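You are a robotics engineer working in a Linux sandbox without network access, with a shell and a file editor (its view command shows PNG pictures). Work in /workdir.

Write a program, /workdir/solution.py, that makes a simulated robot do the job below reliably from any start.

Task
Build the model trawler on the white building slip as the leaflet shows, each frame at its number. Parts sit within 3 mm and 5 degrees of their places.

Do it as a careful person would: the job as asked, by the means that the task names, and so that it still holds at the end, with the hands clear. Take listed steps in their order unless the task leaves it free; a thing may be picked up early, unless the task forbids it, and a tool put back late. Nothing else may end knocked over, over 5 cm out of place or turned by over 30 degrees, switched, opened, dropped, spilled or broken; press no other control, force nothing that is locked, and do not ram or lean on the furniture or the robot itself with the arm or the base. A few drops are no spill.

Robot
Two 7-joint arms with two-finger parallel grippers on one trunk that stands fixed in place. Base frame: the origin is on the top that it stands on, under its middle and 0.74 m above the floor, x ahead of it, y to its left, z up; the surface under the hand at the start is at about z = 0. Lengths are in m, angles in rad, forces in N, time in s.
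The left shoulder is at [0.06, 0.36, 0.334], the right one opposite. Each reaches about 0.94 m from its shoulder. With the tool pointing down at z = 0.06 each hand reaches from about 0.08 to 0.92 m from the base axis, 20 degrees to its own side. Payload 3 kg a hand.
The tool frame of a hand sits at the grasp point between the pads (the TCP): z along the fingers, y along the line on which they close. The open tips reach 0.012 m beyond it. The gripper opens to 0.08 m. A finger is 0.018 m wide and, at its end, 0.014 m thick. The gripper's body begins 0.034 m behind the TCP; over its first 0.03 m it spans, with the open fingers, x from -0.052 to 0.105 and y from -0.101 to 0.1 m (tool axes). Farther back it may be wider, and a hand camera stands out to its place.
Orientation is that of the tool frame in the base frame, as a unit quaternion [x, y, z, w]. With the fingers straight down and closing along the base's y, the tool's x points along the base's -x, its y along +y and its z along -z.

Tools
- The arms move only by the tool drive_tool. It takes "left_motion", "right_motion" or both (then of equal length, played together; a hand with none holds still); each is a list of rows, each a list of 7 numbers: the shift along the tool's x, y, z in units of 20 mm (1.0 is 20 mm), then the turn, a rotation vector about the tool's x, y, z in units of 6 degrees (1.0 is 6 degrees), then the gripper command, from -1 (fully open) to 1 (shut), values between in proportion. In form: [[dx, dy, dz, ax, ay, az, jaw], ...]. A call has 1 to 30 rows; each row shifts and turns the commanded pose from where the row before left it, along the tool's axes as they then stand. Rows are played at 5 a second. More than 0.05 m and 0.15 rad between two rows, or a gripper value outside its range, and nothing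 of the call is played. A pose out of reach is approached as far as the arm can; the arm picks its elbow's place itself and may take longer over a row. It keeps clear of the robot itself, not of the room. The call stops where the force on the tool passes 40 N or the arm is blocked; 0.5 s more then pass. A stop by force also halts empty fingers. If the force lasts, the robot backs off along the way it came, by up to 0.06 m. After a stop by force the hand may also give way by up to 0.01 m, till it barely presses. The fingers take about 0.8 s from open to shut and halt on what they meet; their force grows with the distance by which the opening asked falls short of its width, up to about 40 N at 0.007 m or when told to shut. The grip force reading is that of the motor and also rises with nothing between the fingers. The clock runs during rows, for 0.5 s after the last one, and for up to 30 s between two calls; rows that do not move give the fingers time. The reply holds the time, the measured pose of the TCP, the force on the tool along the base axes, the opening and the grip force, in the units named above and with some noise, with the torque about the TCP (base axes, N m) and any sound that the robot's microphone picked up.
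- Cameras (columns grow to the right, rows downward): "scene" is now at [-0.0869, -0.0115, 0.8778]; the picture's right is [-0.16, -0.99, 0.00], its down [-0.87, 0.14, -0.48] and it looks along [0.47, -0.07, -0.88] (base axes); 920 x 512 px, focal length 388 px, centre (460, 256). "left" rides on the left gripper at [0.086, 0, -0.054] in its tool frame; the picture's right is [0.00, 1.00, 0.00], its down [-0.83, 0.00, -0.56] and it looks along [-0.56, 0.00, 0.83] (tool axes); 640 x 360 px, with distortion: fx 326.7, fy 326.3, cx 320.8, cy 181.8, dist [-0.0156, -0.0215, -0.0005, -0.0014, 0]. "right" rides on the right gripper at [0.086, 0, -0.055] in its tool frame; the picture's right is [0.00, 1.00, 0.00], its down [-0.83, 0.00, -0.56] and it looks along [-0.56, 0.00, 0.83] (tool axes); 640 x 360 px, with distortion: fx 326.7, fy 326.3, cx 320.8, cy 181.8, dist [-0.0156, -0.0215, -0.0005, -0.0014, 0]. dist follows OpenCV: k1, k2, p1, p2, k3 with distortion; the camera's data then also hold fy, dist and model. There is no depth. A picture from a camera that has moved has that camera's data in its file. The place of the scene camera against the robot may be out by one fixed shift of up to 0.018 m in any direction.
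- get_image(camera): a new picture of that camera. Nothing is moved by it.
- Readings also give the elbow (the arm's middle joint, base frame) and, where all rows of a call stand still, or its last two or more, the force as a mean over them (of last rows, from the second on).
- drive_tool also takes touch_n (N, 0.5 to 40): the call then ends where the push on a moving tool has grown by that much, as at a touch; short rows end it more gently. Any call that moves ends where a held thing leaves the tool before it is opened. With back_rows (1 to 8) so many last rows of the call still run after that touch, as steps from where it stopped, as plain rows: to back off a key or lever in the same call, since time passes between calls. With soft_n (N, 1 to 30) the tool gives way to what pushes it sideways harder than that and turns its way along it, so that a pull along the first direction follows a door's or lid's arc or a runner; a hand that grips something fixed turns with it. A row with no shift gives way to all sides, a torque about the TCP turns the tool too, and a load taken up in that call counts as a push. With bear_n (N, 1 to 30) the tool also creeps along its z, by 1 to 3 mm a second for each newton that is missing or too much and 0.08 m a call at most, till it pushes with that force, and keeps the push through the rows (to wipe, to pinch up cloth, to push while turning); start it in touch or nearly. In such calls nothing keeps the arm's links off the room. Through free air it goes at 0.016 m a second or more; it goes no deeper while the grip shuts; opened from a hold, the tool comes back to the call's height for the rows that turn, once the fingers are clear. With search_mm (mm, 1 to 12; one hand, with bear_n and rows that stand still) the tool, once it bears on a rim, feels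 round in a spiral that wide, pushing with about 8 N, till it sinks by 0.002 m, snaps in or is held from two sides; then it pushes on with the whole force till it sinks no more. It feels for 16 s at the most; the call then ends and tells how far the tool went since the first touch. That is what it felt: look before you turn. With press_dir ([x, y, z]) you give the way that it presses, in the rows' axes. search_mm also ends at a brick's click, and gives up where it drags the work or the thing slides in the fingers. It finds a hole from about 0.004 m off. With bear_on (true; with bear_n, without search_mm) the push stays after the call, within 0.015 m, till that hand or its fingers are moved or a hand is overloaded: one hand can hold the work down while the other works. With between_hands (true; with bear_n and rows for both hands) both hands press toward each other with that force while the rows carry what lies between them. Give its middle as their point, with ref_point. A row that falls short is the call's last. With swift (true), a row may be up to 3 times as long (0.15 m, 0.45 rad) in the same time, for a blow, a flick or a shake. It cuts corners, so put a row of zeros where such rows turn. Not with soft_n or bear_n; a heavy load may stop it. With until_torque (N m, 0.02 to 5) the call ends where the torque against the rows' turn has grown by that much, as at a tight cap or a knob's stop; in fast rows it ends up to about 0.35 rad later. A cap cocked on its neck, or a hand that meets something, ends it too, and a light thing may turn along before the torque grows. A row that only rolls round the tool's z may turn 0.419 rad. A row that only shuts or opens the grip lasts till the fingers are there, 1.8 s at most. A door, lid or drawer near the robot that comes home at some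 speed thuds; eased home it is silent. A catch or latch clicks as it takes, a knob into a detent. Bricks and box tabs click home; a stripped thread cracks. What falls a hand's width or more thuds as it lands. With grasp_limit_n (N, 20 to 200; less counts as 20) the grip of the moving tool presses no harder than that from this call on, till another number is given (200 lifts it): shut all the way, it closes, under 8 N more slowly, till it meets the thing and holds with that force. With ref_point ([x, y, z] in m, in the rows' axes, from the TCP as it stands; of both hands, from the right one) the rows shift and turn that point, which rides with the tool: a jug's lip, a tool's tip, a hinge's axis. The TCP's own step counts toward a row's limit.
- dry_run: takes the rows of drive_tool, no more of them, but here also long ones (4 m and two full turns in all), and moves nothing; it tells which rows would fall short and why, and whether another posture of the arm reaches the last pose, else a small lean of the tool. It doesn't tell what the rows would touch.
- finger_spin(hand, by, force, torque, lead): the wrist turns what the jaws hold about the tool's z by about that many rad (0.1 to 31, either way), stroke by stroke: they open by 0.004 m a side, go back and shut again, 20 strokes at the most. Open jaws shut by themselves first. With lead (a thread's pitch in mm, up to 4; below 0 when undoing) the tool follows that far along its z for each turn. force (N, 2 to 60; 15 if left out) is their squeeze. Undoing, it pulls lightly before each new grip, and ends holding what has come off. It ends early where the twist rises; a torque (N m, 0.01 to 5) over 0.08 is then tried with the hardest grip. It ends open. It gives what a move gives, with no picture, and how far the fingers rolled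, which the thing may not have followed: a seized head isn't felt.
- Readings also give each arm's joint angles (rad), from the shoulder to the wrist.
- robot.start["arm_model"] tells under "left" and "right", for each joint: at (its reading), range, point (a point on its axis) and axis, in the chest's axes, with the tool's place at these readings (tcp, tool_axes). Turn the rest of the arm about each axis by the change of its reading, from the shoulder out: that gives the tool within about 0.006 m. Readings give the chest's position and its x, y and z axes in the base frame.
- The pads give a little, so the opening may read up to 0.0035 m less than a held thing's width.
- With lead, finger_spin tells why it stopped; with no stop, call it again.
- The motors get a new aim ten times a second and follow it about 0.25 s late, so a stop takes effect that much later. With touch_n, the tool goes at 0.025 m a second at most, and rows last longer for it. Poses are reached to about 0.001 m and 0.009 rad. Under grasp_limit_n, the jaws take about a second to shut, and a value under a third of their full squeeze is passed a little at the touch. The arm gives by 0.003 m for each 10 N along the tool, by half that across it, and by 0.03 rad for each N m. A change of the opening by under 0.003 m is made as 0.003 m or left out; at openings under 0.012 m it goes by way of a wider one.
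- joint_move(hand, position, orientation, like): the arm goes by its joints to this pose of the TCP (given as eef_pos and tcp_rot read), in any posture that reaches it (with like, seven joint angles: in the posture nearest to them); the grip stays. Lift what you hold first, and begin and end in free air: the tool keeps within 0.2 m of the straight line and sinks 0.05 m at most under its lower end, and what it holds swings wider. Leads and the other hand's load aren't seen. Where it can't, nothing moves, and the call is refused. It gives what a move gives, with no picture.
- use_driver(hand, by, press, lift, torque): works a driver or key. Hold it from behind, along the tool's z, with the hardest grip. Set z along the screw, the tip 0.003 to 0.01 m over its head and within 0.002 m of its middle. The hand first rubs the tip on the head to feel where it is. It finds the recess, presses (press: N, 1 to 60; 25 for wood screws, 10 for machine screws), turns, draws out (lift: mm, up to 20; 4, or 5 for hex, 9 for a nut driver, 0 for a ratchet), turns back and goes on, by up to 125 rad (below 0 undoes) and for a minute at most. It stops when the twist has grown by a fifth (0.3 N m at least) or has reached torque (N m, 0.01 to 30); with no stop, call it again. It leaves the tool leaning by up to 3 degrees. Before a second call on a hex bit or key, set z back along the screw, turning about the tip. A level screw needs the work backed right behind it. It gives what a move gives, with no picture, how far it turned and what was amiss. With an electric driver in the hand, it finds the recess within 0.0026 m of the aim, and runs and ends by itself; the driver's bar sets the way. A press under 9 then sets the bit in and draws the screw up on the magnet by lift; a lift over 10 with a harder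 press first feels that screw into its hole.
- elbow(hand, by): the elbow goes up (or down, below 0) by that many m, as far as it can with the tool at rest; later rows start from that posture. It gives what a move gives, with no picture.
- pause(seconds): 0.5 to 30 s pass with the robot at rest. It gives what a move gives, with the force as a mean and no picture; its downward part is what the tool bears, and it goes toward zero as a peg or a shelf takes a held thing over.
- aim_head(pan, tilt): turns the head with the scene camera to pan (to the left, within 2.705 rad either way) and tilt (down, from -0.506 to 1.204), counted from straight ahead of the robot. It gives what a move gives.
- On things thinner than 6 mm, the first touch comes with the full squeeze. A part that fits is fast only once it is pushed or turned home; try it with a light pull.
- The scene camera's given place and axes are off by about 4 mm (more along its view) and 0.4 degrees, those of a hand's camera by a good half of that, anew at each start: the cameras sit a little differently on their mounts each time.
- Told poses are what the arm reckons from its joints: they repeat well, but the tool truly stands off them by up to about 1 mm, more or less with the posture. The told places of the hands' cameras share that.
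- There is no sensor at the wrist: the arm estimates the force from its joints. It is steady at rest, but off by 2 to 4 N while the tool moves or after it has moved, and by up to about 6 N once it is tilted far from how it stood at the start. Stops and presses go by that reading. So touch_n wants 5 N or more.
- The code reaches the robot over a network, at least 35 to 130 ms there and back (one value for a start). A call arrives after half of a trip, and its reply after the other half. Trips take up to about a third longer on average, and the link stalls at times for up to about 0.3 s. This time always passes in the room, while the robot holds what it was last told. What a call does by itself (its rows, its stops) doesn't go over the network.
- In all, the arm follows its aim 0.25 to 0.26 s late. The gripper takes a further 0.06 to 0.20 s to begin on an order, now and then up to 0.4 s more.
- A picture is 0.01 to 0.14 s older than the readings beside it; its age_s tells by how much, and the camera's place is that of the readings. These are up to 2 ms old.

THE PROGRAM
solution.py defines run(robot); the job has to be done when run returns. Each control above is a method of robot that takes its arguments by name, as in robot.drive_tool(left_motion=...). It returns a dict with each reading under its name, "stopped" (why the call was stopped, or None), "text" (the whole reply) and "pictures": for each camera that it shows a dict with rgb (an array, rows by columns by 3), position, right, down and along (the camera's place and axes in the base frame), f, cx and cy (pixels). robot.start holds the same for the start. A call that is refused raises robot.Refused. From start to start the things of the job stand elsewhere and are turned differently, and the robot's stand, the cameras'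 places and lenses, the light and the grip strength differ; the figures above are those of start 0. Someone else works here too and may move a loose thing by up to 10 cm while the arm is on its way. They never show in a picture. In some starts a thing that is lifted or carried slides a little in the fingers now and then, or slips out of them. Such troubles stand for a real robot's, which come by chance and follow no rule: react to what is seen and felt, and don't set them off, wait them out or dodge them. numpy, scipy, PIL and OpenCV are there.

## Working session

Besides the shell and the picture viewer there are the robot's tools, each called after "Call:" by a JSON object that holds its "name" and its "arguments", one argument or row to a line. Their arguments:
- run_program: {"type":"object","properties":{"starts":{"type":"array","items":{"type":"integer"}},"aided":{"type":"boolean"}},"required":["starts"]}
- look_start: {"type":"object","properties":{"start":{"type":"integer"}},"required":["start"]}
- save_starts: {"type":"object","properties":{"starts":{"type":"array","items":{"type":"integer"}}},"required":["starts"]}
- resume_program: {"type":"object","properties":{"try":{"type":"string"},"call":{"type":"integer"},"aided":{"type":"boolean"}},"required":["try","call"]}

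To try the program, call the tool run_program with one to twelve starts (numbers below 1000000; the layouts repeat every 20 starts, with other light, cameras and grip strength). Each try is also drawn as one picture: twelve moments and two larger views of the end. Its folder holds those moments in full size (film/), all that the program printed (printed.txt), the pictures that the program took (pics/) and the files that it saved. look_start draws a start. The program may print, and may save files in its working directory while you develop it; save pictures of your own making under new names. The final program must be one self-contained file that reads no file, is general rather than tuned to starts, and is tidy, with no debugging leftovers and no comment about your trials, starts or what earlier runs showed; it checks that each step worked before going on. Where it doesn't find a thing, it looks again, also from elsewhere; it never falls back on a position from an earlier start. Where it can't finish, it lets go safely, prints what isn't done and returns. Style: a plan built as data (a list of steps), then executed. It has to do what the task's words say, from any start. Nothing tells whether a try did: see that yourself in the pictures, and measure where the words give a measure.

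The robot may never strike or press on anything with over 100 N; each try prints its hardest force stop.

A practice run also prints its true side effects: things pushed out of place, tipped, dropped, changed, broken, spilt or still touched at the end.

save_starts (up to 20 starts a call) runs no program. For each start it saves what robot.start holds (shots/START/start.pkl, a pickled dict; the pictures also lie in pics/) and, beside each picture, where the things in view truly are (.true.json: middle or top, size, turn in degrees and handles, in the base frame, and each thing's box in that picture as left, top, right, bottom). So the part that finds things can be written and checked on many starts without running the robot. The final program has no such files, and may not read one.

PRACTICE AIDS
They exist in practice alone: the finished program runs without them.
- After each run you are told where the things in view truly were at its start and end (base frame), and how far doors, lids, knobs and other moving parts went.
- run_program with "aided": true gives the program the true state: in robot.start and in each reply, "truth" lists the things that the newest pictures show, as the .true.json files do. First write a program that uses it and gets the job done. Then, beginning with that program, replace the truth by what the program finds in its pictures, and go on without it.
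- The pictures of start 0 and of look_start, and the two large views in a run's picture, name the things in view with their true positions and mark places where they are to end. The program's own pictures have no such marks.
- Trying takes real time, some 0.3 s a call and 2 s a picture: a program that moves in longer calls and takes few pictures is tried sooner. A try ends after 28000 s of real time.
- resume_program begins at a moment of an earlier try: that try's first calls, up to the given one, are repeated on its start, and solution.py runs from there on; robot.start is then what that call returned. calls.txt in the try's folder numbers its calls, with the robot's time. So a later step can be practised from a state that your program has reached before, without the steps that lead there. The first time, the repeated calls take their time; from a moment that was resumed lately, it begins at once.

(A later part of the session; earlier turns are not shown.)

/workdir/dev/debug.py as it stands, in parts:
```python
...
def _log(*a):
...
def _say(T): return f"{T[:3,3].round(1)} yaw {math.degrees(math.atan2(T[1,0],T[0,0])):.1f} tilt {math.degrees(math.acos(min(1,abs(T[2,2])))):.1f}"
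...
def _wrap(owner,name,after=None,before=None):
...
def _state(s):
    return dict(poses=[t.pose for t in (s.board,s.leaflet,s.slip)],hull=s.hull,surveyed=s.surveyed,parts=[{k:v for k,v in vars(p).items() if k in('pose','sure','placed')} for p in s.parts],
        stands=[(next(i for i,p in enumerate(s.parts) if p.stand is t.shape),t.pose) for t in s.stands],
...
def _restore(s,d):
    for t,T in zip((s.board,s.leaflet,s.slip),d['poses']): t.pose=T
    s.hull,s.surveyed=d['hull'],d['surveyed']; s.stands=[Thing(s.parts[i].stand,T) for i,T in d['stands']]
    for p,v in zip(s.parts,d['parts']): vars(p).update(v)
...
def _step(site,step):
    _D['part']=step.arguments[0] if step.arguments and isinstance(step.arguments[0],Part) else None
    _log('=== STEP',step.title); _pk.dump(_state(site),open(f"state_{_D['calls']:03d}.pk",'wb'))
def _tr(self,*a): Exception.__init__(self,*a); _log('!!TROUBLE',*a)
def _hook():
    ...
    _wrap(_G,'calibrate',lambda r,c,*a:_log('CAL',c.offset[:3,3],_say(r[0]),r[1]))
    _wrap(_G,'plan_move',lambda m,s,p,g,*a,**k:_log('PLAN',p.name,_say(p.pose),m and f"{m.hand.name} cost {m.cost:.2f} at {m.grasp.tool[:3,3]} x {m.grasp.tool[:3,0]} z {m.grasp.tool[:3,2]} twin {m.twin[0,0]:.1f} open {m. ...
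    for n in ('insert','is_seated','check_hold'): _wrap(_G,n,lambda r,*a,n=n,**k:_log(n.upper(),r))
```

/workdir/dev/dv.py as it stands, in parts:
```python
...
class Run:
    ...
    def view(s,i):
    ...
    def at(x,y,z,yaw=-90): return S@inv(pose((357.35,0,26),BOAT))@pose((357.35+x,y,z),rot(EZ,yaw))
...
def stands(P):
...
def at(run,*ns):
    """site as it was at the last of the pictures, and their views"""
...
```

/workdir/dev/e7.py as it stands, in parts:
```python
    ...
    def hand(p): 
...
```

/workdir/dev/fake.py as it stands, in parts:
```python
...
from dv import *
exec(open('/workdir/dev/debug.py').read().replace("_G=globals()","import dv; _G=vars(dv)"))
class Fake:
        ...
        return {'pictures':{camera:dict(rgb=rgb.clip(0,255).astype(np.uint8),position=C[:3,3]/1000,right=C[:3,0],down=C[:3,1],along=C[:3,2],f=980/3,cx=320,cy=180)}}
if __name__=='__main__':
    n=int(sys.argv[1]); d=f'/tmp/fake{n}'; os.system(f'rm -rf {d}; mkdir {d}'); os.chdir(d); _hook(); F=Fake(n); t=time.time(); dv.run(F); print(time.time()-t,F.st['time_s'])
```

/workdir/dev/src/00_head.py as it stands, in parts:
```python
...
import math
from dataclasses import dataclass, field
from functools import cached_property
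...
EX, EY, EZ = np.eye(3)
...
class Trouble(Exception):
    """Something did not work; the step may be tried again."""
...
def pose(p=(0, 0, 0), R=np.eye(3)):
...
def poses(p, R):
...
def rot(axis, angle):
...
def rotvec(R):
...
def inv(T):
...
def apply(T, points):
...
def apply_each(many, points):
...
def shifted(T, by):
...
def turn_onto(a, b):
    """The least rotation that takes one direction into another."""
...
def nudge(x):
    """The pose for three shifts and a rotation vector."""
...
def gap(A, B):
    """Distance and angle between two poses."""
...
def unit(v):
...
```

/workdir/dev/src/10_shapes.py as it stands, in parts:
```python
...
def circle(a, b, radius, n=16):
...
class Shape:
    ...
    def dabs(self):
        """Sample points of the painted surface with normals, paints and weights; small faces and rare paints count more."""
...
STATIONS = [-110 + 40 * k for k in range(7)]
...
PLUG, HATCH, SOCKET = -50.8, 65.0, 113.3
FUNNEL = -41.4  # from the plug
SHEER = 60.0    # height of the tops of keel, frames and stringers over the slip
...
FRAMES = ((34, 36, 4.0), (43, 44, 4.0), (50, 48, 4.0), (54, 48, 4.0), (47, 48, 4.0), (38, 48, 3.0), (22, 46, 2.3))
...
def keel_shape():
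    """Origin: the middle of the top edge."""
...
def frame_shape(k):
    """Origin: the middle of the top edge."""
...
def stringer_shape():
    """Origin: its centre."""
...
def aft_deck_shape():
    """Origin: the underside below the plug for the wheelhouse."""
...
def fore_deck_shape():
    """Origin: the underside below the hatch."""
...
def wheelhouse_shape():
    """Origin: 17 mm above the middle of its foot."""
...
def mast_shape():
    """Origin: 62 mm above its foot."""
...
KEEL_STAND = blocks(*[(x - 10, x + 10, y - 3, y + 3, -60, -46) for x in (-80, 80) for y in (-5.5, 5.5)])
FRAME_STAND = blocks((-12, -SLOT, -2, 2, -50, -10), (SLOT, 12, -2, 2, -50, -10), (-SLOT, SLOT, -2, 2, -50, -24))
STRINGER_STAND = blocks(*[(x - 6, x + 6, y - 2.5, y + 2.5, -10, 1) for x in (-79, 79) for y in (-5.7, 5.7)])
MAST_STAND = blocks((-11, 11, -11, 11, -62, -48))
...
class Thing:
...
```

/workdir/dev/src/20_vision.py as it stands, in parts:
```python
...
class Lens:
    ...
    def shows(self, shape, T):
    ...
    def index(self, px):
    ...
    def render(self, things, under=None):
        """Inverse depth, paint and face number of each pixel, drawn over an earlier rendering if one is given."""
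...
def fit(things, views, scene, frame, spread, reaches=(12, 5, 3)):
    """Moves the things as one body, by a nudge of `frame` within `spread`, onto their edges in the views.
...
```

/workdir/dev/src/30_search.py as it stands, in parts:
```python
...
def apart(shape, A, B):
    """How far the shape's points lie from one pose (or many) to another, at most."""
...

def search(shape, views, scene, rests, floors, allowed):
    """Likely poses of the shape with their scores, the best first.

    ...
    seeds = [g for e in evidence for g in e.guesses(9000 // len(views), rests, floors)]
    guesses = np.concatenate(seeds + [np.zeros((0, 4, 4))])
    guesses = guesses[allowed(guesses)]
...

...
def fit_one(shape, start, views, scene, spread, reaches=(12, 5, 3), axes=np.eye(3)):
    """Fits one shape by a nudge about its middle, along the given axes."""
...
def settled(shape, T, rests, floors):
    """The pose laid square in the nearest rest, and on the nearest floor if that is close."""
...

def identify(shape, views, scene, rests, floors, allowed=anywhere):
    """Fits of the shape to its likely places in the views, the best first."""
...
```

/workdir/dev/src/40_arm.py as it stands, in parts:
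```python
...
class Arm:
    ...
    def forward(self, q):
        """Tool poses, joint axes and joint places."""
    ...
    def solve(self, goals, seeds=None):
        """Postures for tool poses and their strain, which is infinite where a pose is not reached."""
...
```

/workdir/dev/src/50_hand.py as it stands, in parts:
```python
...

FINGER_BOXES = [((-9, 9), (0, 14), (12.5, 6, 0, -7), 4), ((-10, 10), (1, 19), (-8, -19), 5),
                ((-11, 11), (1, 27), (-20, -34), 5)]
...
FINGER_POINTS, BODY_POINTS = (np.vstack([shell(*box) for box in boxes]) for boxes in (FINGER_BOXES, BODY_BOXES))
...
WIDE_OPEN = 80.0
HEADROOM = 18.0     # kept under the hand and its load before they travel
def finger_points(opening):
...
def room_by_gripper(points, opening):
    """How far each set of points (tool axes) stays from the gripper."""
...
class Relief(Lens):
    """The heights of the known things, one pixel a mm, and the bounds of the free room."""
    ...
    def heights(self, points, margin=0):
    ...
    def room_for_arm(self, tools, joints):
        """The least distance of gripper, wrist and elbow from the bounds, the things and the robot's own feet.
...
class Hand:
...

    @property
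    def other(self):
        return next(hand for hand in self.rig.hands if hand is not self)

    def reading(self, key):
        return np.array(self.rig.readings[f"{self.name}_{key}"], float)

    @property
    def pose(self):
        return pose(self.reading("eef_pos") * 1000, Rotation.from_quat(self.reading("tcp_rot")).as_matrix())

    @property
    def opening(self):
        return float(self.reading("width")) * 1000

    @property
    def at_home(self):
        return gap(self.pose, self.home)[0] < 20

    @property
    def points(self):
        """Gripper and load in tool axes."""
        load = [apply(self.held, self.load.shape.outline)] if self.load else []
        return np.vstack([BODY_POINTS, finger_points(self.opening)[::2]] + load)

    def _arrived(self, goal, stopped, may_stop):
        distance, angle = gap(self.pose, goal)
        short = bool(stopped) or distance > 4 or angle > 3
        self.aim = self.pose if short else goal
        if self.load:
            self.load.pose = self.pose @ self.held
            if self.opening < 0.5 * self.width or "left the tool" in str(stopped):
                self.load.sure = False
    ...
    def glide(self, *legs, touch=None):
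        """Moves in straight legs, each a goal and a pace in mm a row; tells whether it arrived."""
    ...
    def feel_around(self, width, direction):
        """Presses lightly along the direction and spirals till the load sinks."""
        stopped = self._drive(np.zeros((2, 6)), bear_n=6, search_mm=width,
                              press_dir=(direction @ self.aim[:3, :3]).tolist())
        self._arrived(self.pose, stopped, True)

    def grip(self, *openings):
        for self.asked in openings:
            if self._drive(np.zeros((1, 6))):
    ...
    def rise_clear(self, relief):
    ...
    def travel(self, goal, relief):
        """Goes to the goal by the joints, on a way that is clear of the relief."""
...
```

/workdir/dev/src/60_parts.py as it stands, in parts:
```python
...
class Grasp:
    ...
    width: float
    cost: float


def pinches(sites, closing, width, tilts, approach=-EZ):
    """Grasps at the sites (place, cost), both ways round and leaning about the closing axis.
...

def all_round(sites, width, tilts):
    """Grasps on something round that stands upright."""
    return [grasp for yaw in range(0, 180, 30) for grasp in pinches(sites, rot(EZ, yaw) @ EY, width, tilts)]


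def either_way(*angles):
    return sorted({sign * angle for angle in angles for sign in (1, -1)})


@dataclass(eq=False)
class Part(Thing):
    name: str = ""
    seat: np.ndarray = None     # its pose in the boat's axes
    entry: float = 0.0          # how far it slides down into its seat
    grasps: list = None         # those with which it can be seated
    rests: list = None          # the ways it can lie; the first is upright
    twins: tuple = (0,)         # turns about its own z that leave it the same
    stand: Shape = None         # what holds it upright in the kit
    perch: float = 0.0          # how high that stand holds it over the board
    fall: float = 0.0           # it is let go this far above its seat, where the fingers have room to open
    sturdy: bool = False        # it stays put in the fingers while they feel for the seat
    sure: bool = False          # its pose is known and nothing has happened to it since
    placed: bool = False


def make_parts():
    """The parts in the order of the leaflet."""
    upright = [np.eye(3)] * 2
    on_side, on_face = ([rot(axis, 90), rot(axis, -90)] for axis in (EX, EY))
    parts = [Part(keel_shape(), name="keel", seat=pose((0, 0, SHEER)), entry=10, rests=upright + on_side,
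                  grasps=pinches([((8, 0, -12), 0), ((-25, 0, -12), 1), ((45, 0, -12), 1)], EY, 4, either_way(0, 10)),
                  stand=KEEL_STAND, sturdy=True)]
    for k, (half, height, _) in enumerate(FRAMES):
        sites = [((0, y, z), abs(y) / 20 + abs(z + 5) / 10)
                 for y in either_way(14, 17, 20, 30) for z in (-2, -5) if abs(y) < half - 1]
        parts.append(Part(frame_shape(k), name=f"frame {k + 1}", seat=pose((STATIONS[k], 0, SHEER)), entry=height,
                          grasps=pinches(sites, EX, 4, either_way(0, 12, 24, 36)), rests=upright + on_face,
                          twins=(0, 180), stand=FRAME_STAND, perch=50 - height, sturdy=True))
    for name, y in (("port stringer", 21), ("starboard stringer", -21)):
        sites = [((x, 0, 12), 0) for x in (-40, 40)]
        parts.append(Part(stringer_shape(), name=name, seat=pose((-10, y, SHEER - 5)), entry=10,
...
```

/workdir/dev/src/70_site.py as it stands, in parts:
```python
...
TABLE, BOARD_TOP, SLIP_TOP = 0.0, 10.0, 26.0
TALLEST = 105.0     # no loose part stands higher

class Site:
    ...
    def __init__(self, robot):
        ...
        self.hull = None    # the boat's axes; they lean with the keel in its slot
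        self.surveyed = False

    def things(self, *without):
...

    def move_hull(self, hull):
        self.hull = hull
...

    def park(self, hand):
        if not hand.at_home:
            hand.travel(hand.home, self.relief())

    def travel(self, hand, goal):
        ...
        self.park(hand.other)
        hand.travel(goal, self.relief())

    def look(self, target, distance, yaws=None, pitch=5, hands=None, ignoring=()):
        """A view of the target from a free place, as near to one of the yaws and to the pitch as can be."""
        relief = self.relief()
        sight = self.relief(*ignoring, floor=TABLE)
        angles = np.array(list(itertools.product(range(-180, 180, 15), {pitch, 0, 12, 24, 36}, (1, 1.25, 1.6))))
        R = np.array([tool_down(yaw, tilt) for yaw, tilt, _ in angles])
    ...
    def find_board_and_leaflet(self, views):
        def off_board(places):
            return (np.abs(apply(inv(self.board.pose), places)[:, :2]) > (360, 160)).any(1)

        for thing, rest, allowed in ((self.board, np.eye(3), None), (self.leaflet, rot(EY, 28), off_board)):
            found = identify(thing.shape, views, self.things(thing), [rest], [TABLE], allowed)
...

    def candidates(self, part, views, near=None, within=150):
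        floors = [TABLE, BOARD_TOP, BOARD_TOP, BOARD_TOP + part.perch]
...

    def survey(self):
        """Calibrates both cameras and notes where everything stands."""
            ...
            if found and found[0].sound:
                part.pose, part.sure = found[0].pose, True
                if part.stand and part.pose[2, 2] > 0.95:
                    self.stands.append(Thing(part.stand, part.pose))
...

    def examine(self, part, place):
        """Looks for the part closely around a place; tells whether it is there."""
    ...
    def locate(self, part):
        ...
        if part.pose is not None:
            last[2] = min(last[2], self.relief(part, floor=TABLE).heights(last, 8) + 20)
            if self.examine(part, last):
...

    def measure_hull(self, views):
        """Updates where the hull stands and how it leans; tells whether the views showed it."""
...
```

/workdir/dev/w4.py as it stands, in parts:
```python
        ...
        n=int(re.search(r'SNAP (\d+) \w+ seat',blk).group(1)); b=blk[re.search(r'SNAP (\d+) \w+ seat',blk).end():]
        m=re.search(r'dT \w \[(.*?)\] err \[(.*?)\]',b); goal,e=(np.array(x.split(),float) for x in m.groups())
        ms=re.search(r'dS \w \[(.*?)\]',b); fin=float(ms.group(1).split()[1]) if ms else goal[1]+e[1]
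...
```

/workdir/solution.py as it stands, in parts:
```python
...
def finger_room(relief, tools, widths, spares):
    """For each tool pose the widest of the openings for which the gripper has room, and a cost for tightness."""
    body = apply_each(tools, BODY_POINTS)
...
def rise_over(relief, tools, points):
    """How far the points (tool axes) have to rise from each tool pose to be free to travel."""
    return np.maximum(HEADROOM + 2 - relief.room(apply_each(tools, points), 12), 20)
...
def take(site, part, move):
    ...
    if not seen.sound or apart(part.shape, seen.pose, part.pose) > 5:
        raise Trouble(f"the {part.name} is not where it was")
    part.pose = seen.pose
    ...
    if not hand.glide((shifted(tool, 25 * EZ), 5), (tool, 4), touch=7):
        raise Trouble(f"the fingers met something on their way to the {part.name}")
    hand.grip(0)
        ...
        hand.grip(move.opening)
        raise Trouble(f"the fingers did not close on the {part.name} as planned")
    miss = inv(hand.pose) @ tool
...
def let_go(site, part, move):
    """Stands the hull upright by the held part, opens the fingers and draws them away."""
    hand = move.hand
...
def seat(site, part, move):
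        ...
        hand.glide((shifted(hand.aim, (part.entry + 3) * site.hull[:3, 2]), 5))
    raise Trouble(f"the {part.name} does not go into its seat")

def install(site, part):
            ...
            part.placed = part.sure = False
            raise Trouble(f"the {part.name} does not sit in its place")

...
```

```bash
cd /workdir/dev; python3 - <<'EOF'
def sub(f,a,b,n=1):
    s=open(f).read(); assert s.count(a)>=1,(f,a); s=s.replace(a,b) if n==0 else s.replace(a,b,n); open(f,'w').write(s)
def cut(f,a,b,new):
    s=open(f).read(); i=s.index(a); j=s.index(b,i) if b else len(s); open(f,'w').write(s[:i]+new+s[j:])
open('ed.py','w').write('''def sub(f,a,b,n=1):
    f='/workdir/dev/'+f; s=open(f).read(); assert s.count(a)>=1,(f,a); s=s.replace(a,b) if n==0 else s.replace(a,b,n); open(f,'w').write(s)
def cut(f,a,b,new):
    f='/workdir/dev/'+f; s=open(f).read(); i=s.index(a); j=s.index(b,i) if b else len(s); open(f,'w').write(s[:i]+new+s[j:])
''')
f='src/30_search.py'
sub(f,"def search(shape, views, scene, rests, floors, allowed):","def search(shape, views, scene, rests, floors, allowed, hints):")
sub(f,"np.concatenate(seeds + [np.zeros((0, 4, 4))])","np.concatenate(seeds + [np.reshape(hints, (-1, 4, 4))])")
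cut(f,"def identify(",None,'''def identify(shape, views, scene, rests, floors, allowed=anywhere, hints=()):
    """Fits of the shape to its likely places in the views, the best first."""
    guesses = search(shape, views, scene, rests, floors, allowed, hints)
    slack = max(3.0, shape.radius / 30)
    ranked = []
    for guess, score in guesses:
        if score < 0.4 * guesses[0][1] or score <= 0:
            break
        near = [v for v in views if v.shows(shape, guess)]
        best = fit_one(shape, settled(shape, guess, rests, floors), near, scene, (slack, slack, 0.4, 0.3, 0.3, 4))
        best.square = True
        if len(rests) > 1:
            free = fit_one(shape, guess, near, scene, (slack, slack, 3, 5, 5, 5))
            if free.merit > best.merit and (apart(shape, free.pose, best.pose) > 4 or not best.sound):
                best = free
        ranked.append((best.merit * math.sqrt(score), best))
    return [best for _, best in sorted(ranked, key=lambda entry: -entry[0])]


def discord(views, things):
    """How badly the pixels of the views agree with the paints of the things."""
    misfits = (np.take_along_axis(view.misfit, view.render(things)[1][None].astype(np.intp), 0) for view in views)
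    return sum(np.minimum(misfit, 5).sum(dtype=float) for misfit in misfits)


''')

f='src/60_parts.py'
cut(f,"def all_round(",None,'''def all_round(sites, width, tilts):
    """Grasps on something round that stands upright."""
    return [grasp for yaw in range(0, 180, 30) for grasp in pinches(sites, rot(EZ, yaw) @ EY, width, tilts)]


def off_the_ground(places, closing, width, normal, depth, tilts):
    """Grasps with the very fingertips on a part that lies on either of two faces, `depth` from the places."""
    grasps = []
    for place, down, tilt in itertools.product(places, (normal, -normal), tilts):
        tip = rot(closing, tilt) @ (TIP * down - 9 * np.sign(tilt) * np.cross(closing, down))
        tip -= 4 * np.sign(tilt) * np.cross(down, closing)
        grasps += pinches([(place + (depth - 1.5) * down - tip, 0)], closing, width, [tilt], down)
    return [replace(grasp, grounded=True) for grasp in grasps]


def either_way(*angles):
    return sorted({sign * angle for angle in angles for sign in (1, -1)})


@dataclass(eq=False)
class Part(Thing):
    name: str = ""
    seat: np.ndarray = None     # its pose in the boat's axes
    entry: float = 0.0          # how far it slides down into its seat
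    grasps: list = None         # those with which it can be seated
    holds: list = None          # others, for when it has fallen over
    rests: list = None          # the ways it can lie; the first is upright
    twins: tuple = (0,)         # turns about its own z that leave it the same
    mix_ups: tuple = ()         # moves that leave it nearly the same
    stand: Shape = None         # what holds it upright in the kit
    perch: float = 0.0          # how high that stand holds it over the board
    onto: Thing = None          # the deck that carries it
    fall: float = 0.0           # it is let go this far above its seat, where the fingers have room to open
    sturdy: bool = False        # it stays put in the fingers while they feel for the seat
    sure: bool = False          # its pose is known and nothing has happened to it since
    placed: bool = False

    def off(self, T):
        """How far it lies from a pose, whichever way round."""
        return min(apart(self.shape, self.pose @ pose(R=rot(EZ, angle)), T) for angle in self.twins)


UPRIGHT = [np.eye(3)] * 2
ON_SIDE, ON_FACE = ([rot(axis, 90), rot(axis, -90)] for axis in (EX, EY))
LEANS, STEEP_LEANS = either_way(0, 8, 16, 26), either_way(0, 10, 20, 32, 45, 58)


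def make_keel():
    sites = [((x, 0, -12), abs(x - 8) / 35) for x in (8, -25, 45, -55, 75)]
    return Part(keel_shape(), name="keel", seat=pose((0, 0, SHEER)), entry=10, rests=UPRIGHT + ON_SIDE,
                grasps=pinches(sites, EY, 4, either_way(0, 10, 25, 40)),
                holds=off_the_ground([(x, 0, -30) for x in (10, -50, 70)], EZ, 60, EY, 2, either_way(0, 15)),
                mix_ups=(pose((20, 0, 0), rot(EZ, 180)),), stand=KEEL_STAND, sturdy=True)


def make_frame(k):
    half, height, _ = FRAMES[k]
    sites = [((0, y, z), abs(y) / 20 + abs(z + 5) / 10)
             for y in either_way(14, 17, 20, 30) for z in (-2, -5) if abs(y) < half - 1]
    places = [(0, y, -height / 2) for y in either_way(0, 10) if abs(y) < half / 3]
    return Part(frame_shape(k), name=f"frame {k + 1}", seat=pose((STATIONS[k], 0, SHEER)), entry=height,
                grasps=pinches(sites, EX, 4, either_way(0, 12, 24, 36, 48)),
                holds=off_the_ground(places, EZ, height, EX, 2, either_way(0, 10, 20)), rests=UPRIGHT + ON_FACE,
                twins=(0, 180), stand=FRAME_STAND, perch=50 - height, sturdy=True)


def make_stringer(side, y):
    return Part(stringer_shape(), name=f"{side} stringer", seat=pose((-10, y, SHEER - 5)), entry=10,
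                grasps=pinches([((x, 0, 12), 0) for x in (-40, 40)], EY, 5, either_way(0, 12)),
                holds=off_the_ground([(x, 0, 0) for x in either_way(20, 45, 70)], EZ, 10, EY, 2.5, either_way(0, 15)),
                rests=UPRIGHT + ON_SIDE, twins=(0, 180), stand=STRINGER_STAND, perch=5, fall=6.5)


def make_aft_deck():
    funnel = all_round([((FUNNEL, 0, 39), 0.5), ((FUNNEL, 0, 45), 1.2)], 16, LEANS)
    return Part(aft_deck_shape(), name="aft deck", seat=pose((PLUG, 0, SHEER)), entry=7, rests=UPRIGHT,
                grasps=pinches([((-4, 0, 19), 0)], EY, 40, LEANS) + funnel, holds=[])


def make_fore_deck():
    return Part(fore_deck_shape(), name="fore deck", seat=pose((HATCH, 0, SHEER)), entry=7, rests=UPRIGHT,
                grasps=pinches([((6, 0, 19), 0), ((6, 0, 22), 0.3)], EY, 36, LEANS)
                + pinches([((0, 0, 21), 0.3)], EX, 38, LEANS), holds=[])


def make_wheelhouse(deck):
    sites = [((0, 0, 14), 0), ((0, 0, 19), 0.6)] + [((x, y, 14), 0.8) for x, y in ((8, 0), (-8, 0), (0, 8), (0, -8))]
    holds = [grasp for closing, side in ((EX, EY), (EY, EX)) for down in (EZ, side, -side)
             for grasp in pinches([(-9 * down - 6 * EZ, 0)], closing, 36, either_way(0, 20, 40), down)]
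    return Part(wheelhouse_shape(), name="wheelhouse", seat=pose((PLUG, 0, SHEER + 35)), entry=7,
                grasps=pinches([s for s in sites if not s[0][1]], EY, 40, STEEP_LEANS)
                + pinches([s for s in sites if not s[0][0]], EX, 42, STEEP_LEANS), holds=holds,
                rests=2 * UPRIGHT + [rot(a, t) for a in (EX, EY) for t in (86, -86)] + [rot(EY, 171)],
                mix_ups=tuple(pose(R=rot(EZ, angle)) for angle in (90, 180, 270)), onto=deck)


def make_mast(deck):
    holds = [grasp for yaw in range(0, 180, 30) for grasp in
             off_the_ground([(0, 0, z) for z in (-36, -26)], rot(EZ, yaw) @ EX, 10, rot(EZ, yaw) @ EY, 5,
                            either_way(0, 20))]
    return Part(mast_shape(), name="mast", seat=pose((SOCKET, 0, SHEER + 66)), entry=16, rests=UPRIGHT + ON_SIDE,
                grasps=all_round([((0, 0, -1), 0), ((0, 0, 8), 1.2)], 9, STEEP_LEANS), holds=holds,
                twins=tuple(range(0, 360, 30)), stand=MAST_STAND, onto=deck)


def make_parts():
    """The parts in the order of the leaflet."""
    aft_deck, fore_deck = make_aft_deck(), make_fore_deck()
    return [make_keel(), *map(make_frame, range(len(FRAMES))), make_stringer("port", 21),
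            make_stringer("starboard", -21), aft_deck, fore_deck, make_wheelhouse(aft_deck), make_mast(fore_deck)]


''')
sub(f,'''    cost: float

''','''    cost: float
    grounded: bool = False  # the fingertips have to reach right down to what the part lies on

''')
sub('src/00_head.py',"dataclass, field","dataclass, field, replace")
sub('src/50_hand.py',"FINGER_BOXES = [((-9, 9), (0, 14), (12.5, 6, 0, -7), 4)","TIP = 12.5\nFINGER_BOXES = [((-9, 9), (0, 14), (TIP, 6, 0, -7), 4)")

f='src/70_site.py'
sub(f,"TALLEST = 105.0     # no loose part stands higher","LOW_FLIGHT, HIGH_FLIGHT = 55.0, 105.0   # hands travel above the first, or above the second while a part is astray")
sub(f,"        self.surveyed = False\n","")
cut(f,"    def move_hull(","    def park(",'''    @property
    def lean(self):
        return rotvec((inv(self.slip.pose) @ self.hull)[:3, :3])[0]

    @property
    def holder(self):
        return next((hand for hand in self.hands if hand.load), None)

    def move_hull(self, hull):
        self.hull = hull
        for part in self.built:
            part.pose = hull @ part.seat

    def note(self, part, T):
        """Keeps where a part was seen, and with its first sighting the stand that it came in."""
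        if part.stand and part.pose is None and T[2, 2] > 0.95:
            self.stands.append(Thing(part.stand, T))
        part.pose, part.sure = T, True

    def relief(self, *without, extra=(), floor=TABLE):
        """What the hands have to keep clear of. The free room is taken to end a hand's length beyond the board."""
        bounds = np.array([[-400.0, -520], [720, 520]])
        if self.board.pose is not None:
            corners = apply(self.board.pose, self.board.shape.outline)
            bounds[1] = corners[:, 0].max() + 190, max(corners[:, 1].max() + 220, bounds[1, 1])
            bounds[0, 1] = min(corners[:, 1].min() - 220, bounds[0, 1])
        return Relief(self.things(*without, *(hand.load for hand in self.hands)) + list(extra), bounds, floor)

    def airspace(self, *without):
        return self.relief(*without, floor=LOW_FLIGHT if all(part.sure for part in self.parts) else HIGH_FLIGHT)

''')
sub(f,"hand.travel(hand.home, self.relief())","hand.travel(hand.home, self.airspace())")
sub(f,"hand.travel(goal, self.relief())","hand.travel(goal, self.airspace())")
sub(f,'''        relief = self.relief()
        sight = self.relief(*ignoring, floor=TABLE)
''','''        relief, sight = self.airspace(), self.relief(*ignoring)
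''')
sub(f,'''        def off_board(places):
            return (np.abs(apply(inv(self.board.pose), places)[:, :2]) > (360, 160)).any(1)
''','''        def off_board(guesses):
            return (np.abs((inv(self.board.pose) @ guesses)[:, :2, 3]) > (360, 160)).any(1)
''')
sub(f,"(self.board, np.eye(3), None)","(self.board, np.eye(3), anywhere)")
cut(f,"    def candidates(","    def survey(",'''    def candidates(self, part, views, near=np.zeros(3), within=np.inf):
        """Fits of the part to the views, the best first; places inside other things are left out."""
        scene, ground = self.things(part), self.relief(part, *self.stands)
        floors, hints = [TABLE, BOARD_TOP, BOARD_TOP, BOARD_TOP + part.perch], []
        if part.pose is not None:
            floors += [SLIP_TOP, SLIP_TOP + SHEER, SLIP_TOP + apply(part.seat, part.shape.outline)[:, 2].min()]
            hints = [part.pose, self.hull @ part.seat] + [s.pose for s in self.stands if s.shape is part.stand]

        def allowed(guesses):
            points = apply_each(guesses, part.shape.dabs[0][::6])
            free = (points[..., 2] > ground.heights(points) - 4).mean(1) > 0.7
            return free & (np.linalg.norm(guesses[:, :2, 3] - near[:2], axis=1) < within)

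        found = identify(part.shape, views, scene, part.rests, floors, allowed, hints)
        if found and part.mix_ups:
            rivals = [fit_one(part.shape, found[0].pose @ mix_up, views, scene, (2, 2, 0.3, 0.2, 0.2, 1), (6, 3))
                      for mix_up in part.mix_ups]
            found[0] = min(found[0], *rivals, key=lambda f: discord(views, scene + [Thing(part.shape, f.pose)]))
        return found

''')
cut(f,"                part.pose, part.sure = found[0].pose, True\n                if part.stand","    def examine(",'''                self.note(part, found[0].pose)

''')
sub(f,"                part.pose, part.sure = found[0].pose, True\n","                self.note(part, found[0].pose)\n")
sub(f,"self.relief(part, floor=TABLE)","self.relief(part)")
cut(f,"    def measure_hull(",None,'''    def measure_hull(self, views, deck=None):
        """Updates where the hull stands and how it leans, as the views see it; last by one deck, if that is given."""
        slip = fit([self.slip], views, self.things(self.slip), self.slip.pose, (0.7, 0.7, 0.3, 0.05, 0.1, 0.15), (8, 3))
        self.move_hull((slip.pose if slip.sound else self.slip.pose) @ pose(R=rot(EX, self.lean)))
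        for things, spread, reaches in ((self.built, (0.15, 0.6, 0.3, 3.0, 0.1, 0.15), (20, 6, 3)),
                                        ([deck] if deck else [], (0.8, 0.6, 0.2, 0.1, 0.1, 0.3), (6, 3))):
            hull = things and fit(things, views, self.things(*things), self.hull, spread, reaches)
            if hull and hull.sound:
                self.move_hull(hull.pose)

    def check_board(self):
        """Looks whether the board has shifted, and if so takes all that stands on it along."""
        views = self.look_around(self.slip.pose[:3, 3], 260, ignoring=self.built)
        things = [self.board, self.slip]
        seen = fit(things, views, self.things(*things), self.slip.pose, (6, 6, 0.1, 0.02, 0.02, 1.5), (20, 6, 3))
        if seen.sound and apart(self.slip.shape, seen.pose, self.slip.pose) > 1.5:
            shift = seen.pose @ inv(self.slip.pose)
            for thing in self.things(self.leaflet, *(hand.load for hand in self.hands)):
                thing.pose = shift @ thing.pose
            self.move_hull(shift @ self.hull)
        self.measure_hull(views)


''')
EOF
```

```text
(no output)
```

```bash
cd /workdir/dev; python3 - <<'EOF'
from ed import *
cut('src/60_parts.py',"        tip = rot(closing, tilt)","    return [replace",'''        reach = TIP * math.cos(math.radians(tilt)) + 9 * abs(math.sin(math.radians(tilt)))
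        grasps += pinches([(place + (depth - 1.5 - reach) * down, 0)], closing, width, [tilt], down)
''')
EOF
cat > src/75_choice.py <<'EOF'
# --------------------------------------------------------- choosing a grasp

# How much wider than the part the fingers open, with the margin they then keep from things; the best first.
PICK_SPARES = ((26, 3), (18, 2), (12, 1), (8, 0))
PUT_SPARES = ((16, 2), (12, 1), (9, 0))


def finger_room(relief, tools, widths, spares):
    """For each tool pose the widest of the openings for which the gripper has room, and a cost for tightness."""
    body = apply_each(tools, BODY_POINTS)
    tight = np.where(relief.room(body, 6) > 3, 0.6 * (relief.room(body, 12) < 8), np.inf)
    costs, openings = np.full(len(tools), np.inf), np.zeros(len(tools))
    for i in np.flatnonzero(np.isfinite(tight) & (tools[:, 2, 2] < 0)):
        for rank, (spare, margin) in enumerate(spares):
            openings[i] = min(widths[i] + spare, WIDE_OPEN)
            if relief.room(apply(tools[i], finger_points(openings[i])), margin) > 0.5:
                costs[i] = tight[i] + 0.3 * rank
                break
    return costs, openings


def rise_over(relief, tools, points):
    """How far the points (tool axes) have to rise from each tool pose to be free to travel."""
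    return np.maximum(HEADROOM + 2 - relief.room(apply_each(tools, points), 12), 20)


def hovering(site, tool, points, least=0.0):
    """The tool pose raised till the points (tool axes) are free to travel."""
    return shifted(tool, max(rise_over(site.airspace(), tool[None], points)[0], least) * EZ)


def reach_cost(hand, relief, tools, starts, wanted):
    """The arm's strain at each wanted tool pose and at the pose from which it goes there."""
    costs = np.full(len(tools), np.inf)
    if wanted.any():
        first, strain = hand.arm.solve(starts[wanted])
        second, more = hand.arm.solve(tools[wanted], first)
        for postures in (first, second):
            reached, _, joints = hand.arm.forward(postures)
            strain[relief.room_for_arm(reached, joints) < 5] = np.inf
        costs[wanted] = strain + more
    return costs


def access(site, part, at, grasps, spares, raised=0.0):
    """The cost of each grasp for each hand with the part at that pose, and the openings that have room there."""
    relief, air = site.relief(part, extra=[Thing(part.shape, at)]), site.airspace(part)
    tools = shifted(at @ np.reshape([grasp.tool for grasp in grasps], (-1, 4, 4)), raised * EZ)
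    costs, openings = finger_room(relief, tools, [grasp.width for grasp in grasps], spares)
    rises = np.maximum(rise_over(air, tools, finger_points(30)), rise_over(air, at[None], part.shape.outline))
    starts = shifted(tools, rises[:, None] * EZ)
    return costs + [reach_cost(hand, relief, tools, starts, np.isfinite(costs)) for hand in site.hands], openings


def pick_costs(site, part, grasps):
    costs, openings = access(site, part, part.pose, grasps, PICK_SPARES)
    return costs + [grasp.cost for grasp in grasps] + [[0.4 * hand.at_home] for hand in site.hands], openings


def put_costs(site, part, grasps):
    """The cost of seating the part by hand, way round and grasp, and the openings for letting go."""
    ways = [replace(grasp, tool=pose(R=rot(EZ, angle)) @ grasp.tool) for angle in part.twins for grasp in grasps]
    costs, openings = access(site, part, site.hull @ part.seat, ways, PUT_SPARES, part.fall)
    return costs.reshape(2, len(part.twins), -1), openings.reshape(len(part.twins), -1)


def cheapest(costs, count=1):
    """The indices of the lowest finite costs."""
    return [np.unravel_index(i, costs.shape) for i in np.argsort(costs, axis=None)[:count] if costs.flat[i] < np.inf]


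def plan_pick(site, part):
    """Hand, grasp and opening for picking the part up: to seat it if that can be, else to hand it over."""
    costs, openings = pick_costs(site, part, part.grasps)
    for h, i in cheapest(costs + put_costs(site, part, part.grasps)[0].min(1)):
        return site.hands[h], part.grasps[i], openings[i]
    holds = part.holds + part.grasps
    costs, openings = pick_costs(site, part, holds)
    giver, i, _, _ = plan_handover(site, part, holds, costs)
    return giver, holds[i], openings[i]


def plan_put(site, hand):
    """Settles which way round the held part goes in; returns the opening for letting go, or None if it cannot."""
    part = hand.load
    costs, openings = put_costs(site, part, [Grasp(inv(hand.held), hand.width, 0)])
    for twin, _ in cheapest(costs[site.hands.index(hand)]):
        hand.hold(part, hand.held @ pose(R=rot(EZ, -part.twins[twin])), hand.width)
        return openings[twin, 0]
    return None


MEETING = np.array([380.0, 0, 270])
STAND_OFF = pose((0, 0, -65))   # from where a hand reaches for a part that the other one holds
RELAY_SPARE = 20.0


def room_between(holds, grasps):
    """How far two grippers on one part stay apart, for each hold of the giver and each grasp of the taker."""
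    def one_way(these, those):
        clouds = np.array([apply(g.tool, np.vstack([BODY_POINTS, finger_points(g.width + RELAY_SPARE)[::2]]))
                           for g in those], np.float32)
        return np.array([room_by_gripper(apply(inv(g.tool), clouds), g.width) for g in these])

    return np.minimum(one_way(holds, grasps), one_way(grasps, holds).T)


def plan_meeting(site, giver, hold, grasp):
    """The pose of the part at which the two hands meet most easily, and the strain there."""
    relief = site.airspace()
    mine, yours = hold.tool[:3, 2], grasp.tool[:3, 2]
    across = turn_onto(unit(yours - mine), giver.side * EY)
    R = np.array([rot(EZ, yaw) @ rot(EX, bank) @ rot(EY, roll) @ across
                  for yaw in (0, -30, 30) for bank in (0, -15, 15) for roll in range(0, 360, 20)])
    places = poses(MEETING - R @ (hold.tool + grasp.tool)[:3, 3] / 2, R)
    costs = np.where((R @ (mine + yours))[:, 2] < 0.1, 0, np.inf)
    for hand, tools in ((giver, places @ hold.tool), (giver.other, places @ grasp.tool)):
        costs += reach_cost(hand, relief, tools, tools @ STAND_OFF, np.isfinite(costs))
    return places[costs.argmin()], costs.min()


def plan_handover(site, part, holds, hold_costs):
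    """The giver, the number of its hold, the taker's grasp and the pose of the part for the cheapest handover."""
    grasp_costs = put_costs(site, part, part.grasps)[0].min(1) + [grasp.cost for grasp in part.grasps]
    rows, columns = (np.flatnonzero(np.isfinite(costs).any(0)) for costs in (hold_costs, grasp_costs))
    options = []
    if len(rows) and len(columns):
        room = room_between([holds[i] for i in rows], [part.grasps[j] for j in columns])
        crowding = np.where(room > 3, 12 / np.maximum(room, 3), np.inf)
        costs = hold_costs[:, rows, None] + grasp_costs[::-1, None, columns] + crowding
        for h, i, j in cheapest(costs, 16):
            giver, grasp = site.hands[h], part.grasps[columns[j]]
            place, strain = plan_meeting(site, giver, holds[rows[i]], grasp)
            options.append((costs[h, i, j] + strain, giver, rows[i], grasp, place))
    cost, *plan = min(options, key=lambda option: option[0], default=[np.inf])
    if cost == np.inf:
        raise Trouble(f"there is no grasp that takes the {part.name} to its seat")
    return plan


EOF
cat > src/80_work.py <<'EOF'
# ------------------------------------------------------- picking and placing

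# Sideways offsets at which a part is offered to its seat, in rings around the aim.
OFFERS = [(0, 0)] + [circle(0, 0, radius, count)[k] for radius, count in ((0.7, 6), (1.4, 10)) for k in range(count)]


def close_on(hand, part, grasp, opening):
    """Shuts the fingers on the part, which squares itself to them."""
    hand.grip(0)
    if not -4.5 < hand.opening - grasp.width < 2 or hand.opening < 2:
        hand.grip(opening)
        raise Trouble(f"the fingers did not close on the {part.name} as planned")
    miss = inv(hand.pose) @ part.pose @ grasp.tool
    squared = nudge(np.r_[miss[:3, 3], rotvec(miss[:3, :3])] * (1, 0, 1, 0, 1, 0))
    hand.hold(part, squared @ inv(grasp.tool), grasp.width)


def pick_up(site, part):
    """Lifts the part, after making sure from right above that it is still there."""
    try:
        hand, grasp, opening = plan_pick(site, part)
        points = np.vstack([BODY_POINTS, finger_points(opening), finger_points(hand.opening)])
        site.travel(hand, hovering(site, part.pose @ grasp.tool, points, 40))
    finally:
        part.sure = False
    hand.grip(opening)
    seen = fit_one(part.shape, part.pose, [hand.snap()], site.things(part), (2, 2, 0.3, 0.3, 0.3, 2))
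    if not seen.sound or part.off(seen.pose) > 5:
        raise Trouble(f"the {part.name} is not where it was")
    part.pose = seen.pose
    tool = part.pose @ grasp.tool
    if not hand.glide((shifted(tool, 25 * EZ), 5), (tool, 4), touch=7) and gap(hand.pose, tool)[0] > 2:
        raise Trouble(f"the fingers met something on their way to the {part.name}")
    if grasp.grounded:
        hand.glide((shifted(tool, -6 * EZ), 0.6), touch=5)
        hand.glide((shifted(hand.aim, 0.5 * EZ), 1))
    close_on(hand, part, grasp, opening)
    hand.glide((hovering(site, hand.aim, hand.points), 8))


def has_slid(site, hand, view):
    """Updates from the hand's own view how its load sits in the fingers; tells whether that has changed much."""
    part, scene = hand.load, site.things(hand.load)

    def tried(slide, spread):
        frame = hand.pose @ nudge(slide)
        result = fit([Thing(part.shape, frame @ hand.held)], [view], scene, frame, spread, (12, 5, 3))
        result.pose = result.pose @ hand.held
        return result

    kept = tried(np.zeros(6), (0.7, 1, 0.7, 0.2, 0.7, 0.2))
    slid = max((tried(np.array([0, 0, sunk, 0, turn, 0]), (3, 1, 3, 0.2, 4, 0.2))
                for sunk in (0, 6) for turn in either_way(0, 9, 20)), key=lambda f: f.merit)
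    if slid.sound and slid.merit > kept.merit + 0.06 and part.off(slid.pose) > 3:
        hand.hold(part, inv(hand.pose) @ slid.pose, hand.width)
        return True
    if kept.sound:
        hand.hold(part, shifted(hand.held, kept.change[1] * EY), hand.width)
    return False


def insert(site, hand):
    """Lowers the held part into its seat by feel; tells whether the hand got there."""
    part, axes = hand.load, site.hull[:3, :3]
    home = site.hull @ part.seat @ inv(hand.held)

    def above(height, x=0.0, y=0.0):
        return shifted(home, axes @ (x, y, height))

    def left_to_go():
        return (hand.pose - home)[:3, 3] @ axes[:, 2]

    def is_in():
        return left_to_go() < min(0.4 * part.entry, 8)

    hand.glide((above(part.entry + 5), 8))
    for k, (x, y) in enumerate(OFFERS[:3] if part.sturdy else OFFERS):
        if k:
            hand.glide((shifted(hand.aim, 2 * axes[:, 2]), 3), (above(min(left_to_go(), part.entry + 5) + 2, x, y), 3))
        hand.glide((above(-1.5, x, y), 3), touch=6)
        if part.sturdy and not is_in():
            hand.feel_around(1.5 + k, -axes[:, 2])
        if is_in():
            hand.hold(part, inv(shifted(home, max(left_to_go() - 1, 0) * axes[:, 2])) @ site.hull @ part.seat, hand.width)
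            return True
    return False


def let_go(site, hand, opening):
    """Stands the hull upright by the held part, opens the fingers and draws them away."""
    part = hand.load
    site.move_hull(site.hull @ pose(R=rot(EX, -site.lean)))
    tool = site.hull @ part.seat @ inv(hand.held)
    hand.glide((shifted(tool, 0.3 * EZ), 1.5), (shifted(tool, (0.3 + part.fall) * EZ), 3))
    hand.load, part.pose, part.placed = None, site.hull @ part.seat, True
    hand.grip(opening)
    hand.glide((hovering(site, hand.aim, hand.points, 35), 10))


def seat(site, hand):
    """Carries the held part to the hull, seats it and lets go."""
    part = hand.load
    for _ in range(3):
        opening = plan_put(site, hand)
        if not opening:
            raise Trouble(f"the {part.name} cannot be seated as it is held")
        site.travel(hand, hovering(site, site.hull @ part.seat @ inv(hand.held), hand.points))
        view = hand.snap()
        if has_slid(site, hand, view):
            continue
        site.measure_hull([view], part.onto)
        if insert(site, hand):
            if not has_slid(site, hand, hand.snap()) or part.off(site.hull @ part.seat) < 4:
                return let_go(site, hand, opening)
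        hand.glide((shifted(hand.aim, (part.entry + 3) * site.hull[:3, 2]), 5))
    set_down(site)
    raise Trouble(f"the {part.name} does not go into its seat")


def hand_over(site, giver):
    """Passes the held part to the other hand, which takes it so that it can be seated."""
    part, taker = giver.load, giver.other
    hold = Grasp(inv(giver.held), giver.width, 0)
    _, _, grasp, place = plan_handover(site, part, [hold], np.array([[0 if h is giver else np.inf] for h in site.hands]))
    site.travel(giver, place @ hold.tool)
    taker.grip(grasp.width + RELAY_SPARE)
    taker.travel(part.pose @ grasp.tool @ STAND_OFF, site.airspace())
    waiting = taker.aim
    try:
        views = [giver.snap(), taker.snap()]
        scene = site.things(part) + views[0].fingers
        seen = fit([part], views, scene, giver.pose, (2, 1, 2, 3, 5, 2), (16, 6, 3))
        if not seen.sound:
            raise Trouble(f"the {part.name} does not sit in the fingers as it should")
        giver.hold(part, inv(giver.pose) @ seen.pose @ giver.held, giver.width)
        tool = part.pose @ grasp.tool
        if not taker.glide((tool @ pose((0, 0, -45)), 5), (tool, 4), touch=9):
            raise Trouble(f"the fingers met something on their way to the {part.name}")
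        close_on(taker, part, grasp, grasp.width + RELAY_SPARE)
    except Trouble:
        taker.glide((waiting, 8))
        raise
    giver.load = None
    giver.grip(min(hold.width + 12, WIDE_OPEN))
    giver.glide((giver.aim @ STAND_OFF, 8))


def set_down(site):
    """Lays what a hand holds on a free spot of the board."""
    hand = site.holder
    if not hand:
        return
    part, relief = hand.load, site.relief()
    spots = apply(site.board.pose, [(x, y, 0) for x in range(-330, 331, 30) for y in range(-150, 151, 30)])
    R = np.array([rot(EZ, yaw) @ hand.pose[:3, :3] for yaw in (0, 90, -90)]).repeat(len(spots), 0)
    tools = poses(np.tile(spots, (3, 1)), R)
    tools[:, 2, 3] -= relief.room(apply_each(tools, hand.points), 25)
    starts = shifted(tools, rise_over(site.airspace(), tools, hand.points)[:, None] * EZ)
    costs = tools[:, 2, 3] + reach_cost(hand, relief, tools, starts, tools[:, 2, 3] < tools[:, 2, 3].min() + 15)
    site.travel(hand, starts[costs.argmin()])
    hand.glide((shifted(tools[costs.argmin()], -3 * EZ), 4), touch=6)
    hand.load, part.sure = None, False
    hand.grip(min(hand.width + 16, WIDE_OPEN))
    hand.rise_clear(site.airspace())


def is_seated(site, part, views):
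    site.measure_hull(views, part.onto)
    seen = fit_one(part.shape, part.pose, views, site.things(part), (1.5, 1.5, 1.5, 2, 2, 2))
    return seen.sound and part.off(seen.pose) < 2.5


def confirm(site, part):
    """Makes sure from two sides that the part sits in its place."""
    if not is_seated(site, part, site.look_around(apply(part.pose, part.shape.middle), 180, ignoring=site.built)):
        part.placed = part.sure = False
        raise Trouble(f"the {part.name} does not sit in its place")


def install(site, part):
    if not site.holder and not part.sure:
        site.locate(part)
        part.placed = part.off(site.hull @ part.seat) < 3
    if part.placed:
        return
    if not site.holder:
        pick_up(site, part)
    if not plan_put(site, site.holder):
        hand_over(site, site.holder)
    hand = site.holder
    seat(site, hand)
    if part.fall or not is_seated(site, part, [hand.snap()]):
        confirm(site, part)


EOF
cat > src/90_plan.py <<'EOF'
# ---------------------------------------------------------------- the plan

@dataclass
class Step:
    title: str
    action: object
    arguments: tuple = ()
    tries: int = 3


def find_missing(site):
    for part in site.parts:
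        if not part.sure:
            site.locate(part)


def clear_hands(site):
    set_down(site)
    for hand in sorted(site.hands, key=lambda h: h.at_home):
        site.park(hand)


def make_plan(site):
    return ([Step("survey the table", Site.survey), Step("find all parts", find_missing)]
            + [Step(f"seat the {part.name}", install, (part,), 6) for part in site.parts])


def carry_out(site, step):
    for attempt in range(step.tries):
        try:
            if attempt and site.hull is not None and not site.holder:
                site.check_board()
            step.action(site, *step.arguments)
            return True
        except Trouble as trouble:
            print(f"{step.title}: {trouble}")
    return False


def run(robot):
    site = Site(robot)
    undone = list(itertools.dropwhile(lambda step: carry_out(site, step), make_plan(site)))
    carry_out(site, Step("take the hands away", clear_hands))
    print("Not done: " + "; ".join(step.title for step in undone) if undone else "The trawler is built.")
EOF
python3 - <<'EOF'
from ed import *
f='src/50_hand.py'
sub(f,'''    def _arrived(self''','''    def hold(self, part, held, width):
        self.load, self.held, self.width = part, held, width
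        part.pose, part.sure = self.pose @ held, True

    def _arrived(self''')
sub(f,'''        self._arrived(self.pose, stopped, True)
''','''        self._arrived(self.pose, stopped, True)
        self.glide((shifted(self.aim, -1.5 * direction), 1.5))
        self.glide((shifted(self.aim, 30 * direction), 1.5), touch=5)
''')
sub(f,'"""Presses lightly along the direction and spirals till the load sinks."""','"""Presses lightly along the direction and spirals till the load sinks; then goes on to the next touch."""')
f='debug.py'
sub(f,"hull=s.hull,surveyed=s.surveyed,","hull=s.hull,")
sub(f,"s.hull,s.surveyed=d['hull'],d['surveyed']","s.hull=d['hull']")
sub('dv.py',"s.hull,s.surveyed=d['hull'],d['surveyed']","s.hull=d['hull']")
cut(f,"    _wrap(_G,'plan_move'",None,'''    _gs=lambda g:f"at {g.tool[:3,3]} x {g.tool[:3,0]} z {g.tool[:3,2]} cost {g.cost:.2f}"
    _wrap(_G,'plan_pick',lambda m,s,p:_log('PLAN',p.name,_say(p.pose),m[0].name,_gs(m[1]),'open',m[2]))
    _wrap(_G,'plan_handover',lambda m,*a:_log('RELAY',m[0].name,_gs(m[2]),m[3][:3].ravel()))
    for n in ('insert','is_seated','has_slid','plan_put'): _wrap(_G,n,lambda r,*a,n=n,**k:_log(n.upper(),r))
    for n in ('hand_over','set_down','let_go'): _wrap(_G,n,before=lambda *a,n=n,**k:_log('>>',n))
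''')
EOF
cat > lg.py <<'EOF'
"""compact digest of a run's log: lg.py run [step-substring]"""
import sys,re,glob
sq=lambda s:re.sub(r'\s+',' ',s).replace('[ ','[').replace(' ]',']')
def r1(s): return '['+' '.join(f'{float(x):.1f}' for x in s.split())+']'
def digest(run):
    L=open(f'{run}/log.txt').read().split('\n'); why=''; out=[]; fits=[]; n=0
    for l in L:
        l=sq(l); m=re.match(r'#(\d+) t(\d+) (.*)',l)
        if not m: continue
        c,t,x=m.groups()
        if x.startswith('=== STEP'): out.append(f'\n#{c} {x[9:].replace("seat the ","")}:')
        elif x.startswith('SNAP'): why=x.split()[3]; n=x.split()[1]; fits=[]
        elif x.startswith('PLAN '): out.append(re.search(r'(left|right)',x).group(1)[0].upper())
        elif x.startswith('FIT'):
            m=re.match(r'FIT (.*) s(\S+) m(\S+) n(\d+) d \[(.*?)\]',x); fits.append((float(m.group(2)),float(m.group(3)),r1(m.group(5))))
            if why=='pick_up' and (fits[-1][0]<0.55 or fits[-1][1]<0.55) or m.group(1)=='hull' and (fits[-1][0]<0.48 or fits[-1][1]<0.45): out.append(f'{m.group(1)[:4]}?{n}{fits[-1][:2]}')
        elif x.startswith('HAS_SLID'):
            mer=lambda f:f[0]*f[1]**.5; b=max(fits[1:],key=mer)
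            if 'True' in x or mer(fits[0])<0.42: out.append(f"{'SLID' if 'True' in x else 'weak'}{n}({mer(fits[0]):.2f}>{mer(b):.2f} #{fits.index(b)} {b[2]})")
        elif re.match('d[TS] ',x) and (why!='pick_up' or 'force' in x):
            m=re.search(r'err \[(.*?)\]',x)
            if x[1]=='S': out.append('S')
            elif out[-1]!='S': out.append('T%.0f'%(float(m.group(1).split()[2])-1.5))
            else: out[-1]='S.'
        elif x.startswith('!!'): out.append(f'!!#{c}/{n}'+x[9:])
        elif x.startswith('>>') and 'let_go' not in x: out.append(x.replace(' ',''))
        elif x.startswith('IS_SEATED') and ('False' in x or fits[-1][0]<0.48): out.append(f"{'UNSEATED' if 'False' in x else 'seated?'}{n}{fits[-1]}")
        elif x.endswith('False') or x.endswith('None'): out.append(x.split()[0]+'=no')
    return ' '.join(out)+f' t={t}'
if __name__=='__main__':
    for run in sorted(glob.glob(f'/workdir/runs/{sys.argv[1]}'+('*' if '_' not in sys.argv[1] else ''))):
        rows=digest(run).split('\n')
        if len(sys.argv)<3: rows=[r for r in rows if not re.fullmatch(r'(#\d+ [^:]*:( [LR] T-?\d+( S\.)?)? ?)?',r)]
        print('==',run.split('/')[-1]); print('\n'.join(rows))
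EOF
export OMP_NUM_THREADS=1 OPENBLAS_NUM_THREADS=1; (timeout 570 python3 fake.py 13 > /tmp/f13.txt 2>&1 &) ; timeout 570 python3 fake.py 3 2>&1 | tail -20; sleep 5; tail /tmp/f13.txt
```

```text
seat the port stringer: there is no grasp that takes the port stringer to its seat
seat the port stringer: there is no grasp that takes the port stringer to its seat
seat the port stringer: there is no grasp that takes the port stringer to its seat
seat the port stringer: there is no grasp that takes the port stringer to its seat
seat the port stringer: there is no grasp that takes the port stringer to its seat
seat the port stringer: there is no grasp that takes the port stringer to its seat
Not done: seat the port stringer; seat the starboard stringer; seat the aft deck; seat the fore deck; seat the wheelhouse; seat the mast
82.6728138923645 275.85688333285174
seat the starboard stringer: there is no grasp that takes the starboard stringer to its seat
seat the starboard stringer: there is no grasp that takes the starboard stringer to its seat
seat the starboard stringer: there is no grasp that takes the starboard stringer to its seat
seat the starboard stringer: there is no grasp that takes the starboard stringer to its seat
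seat the starboard stringer: there is no grasp that takes the starboard stringer to its seat
seat the starboard stringer: there is no grasp that takes the starboard stringer to its seat
Not done: seat the starboard stringer; seat the aft deck; seat the fore deck; seat the wheelhouse; seat the mast
87.51522636413574 291.0009269685888
```

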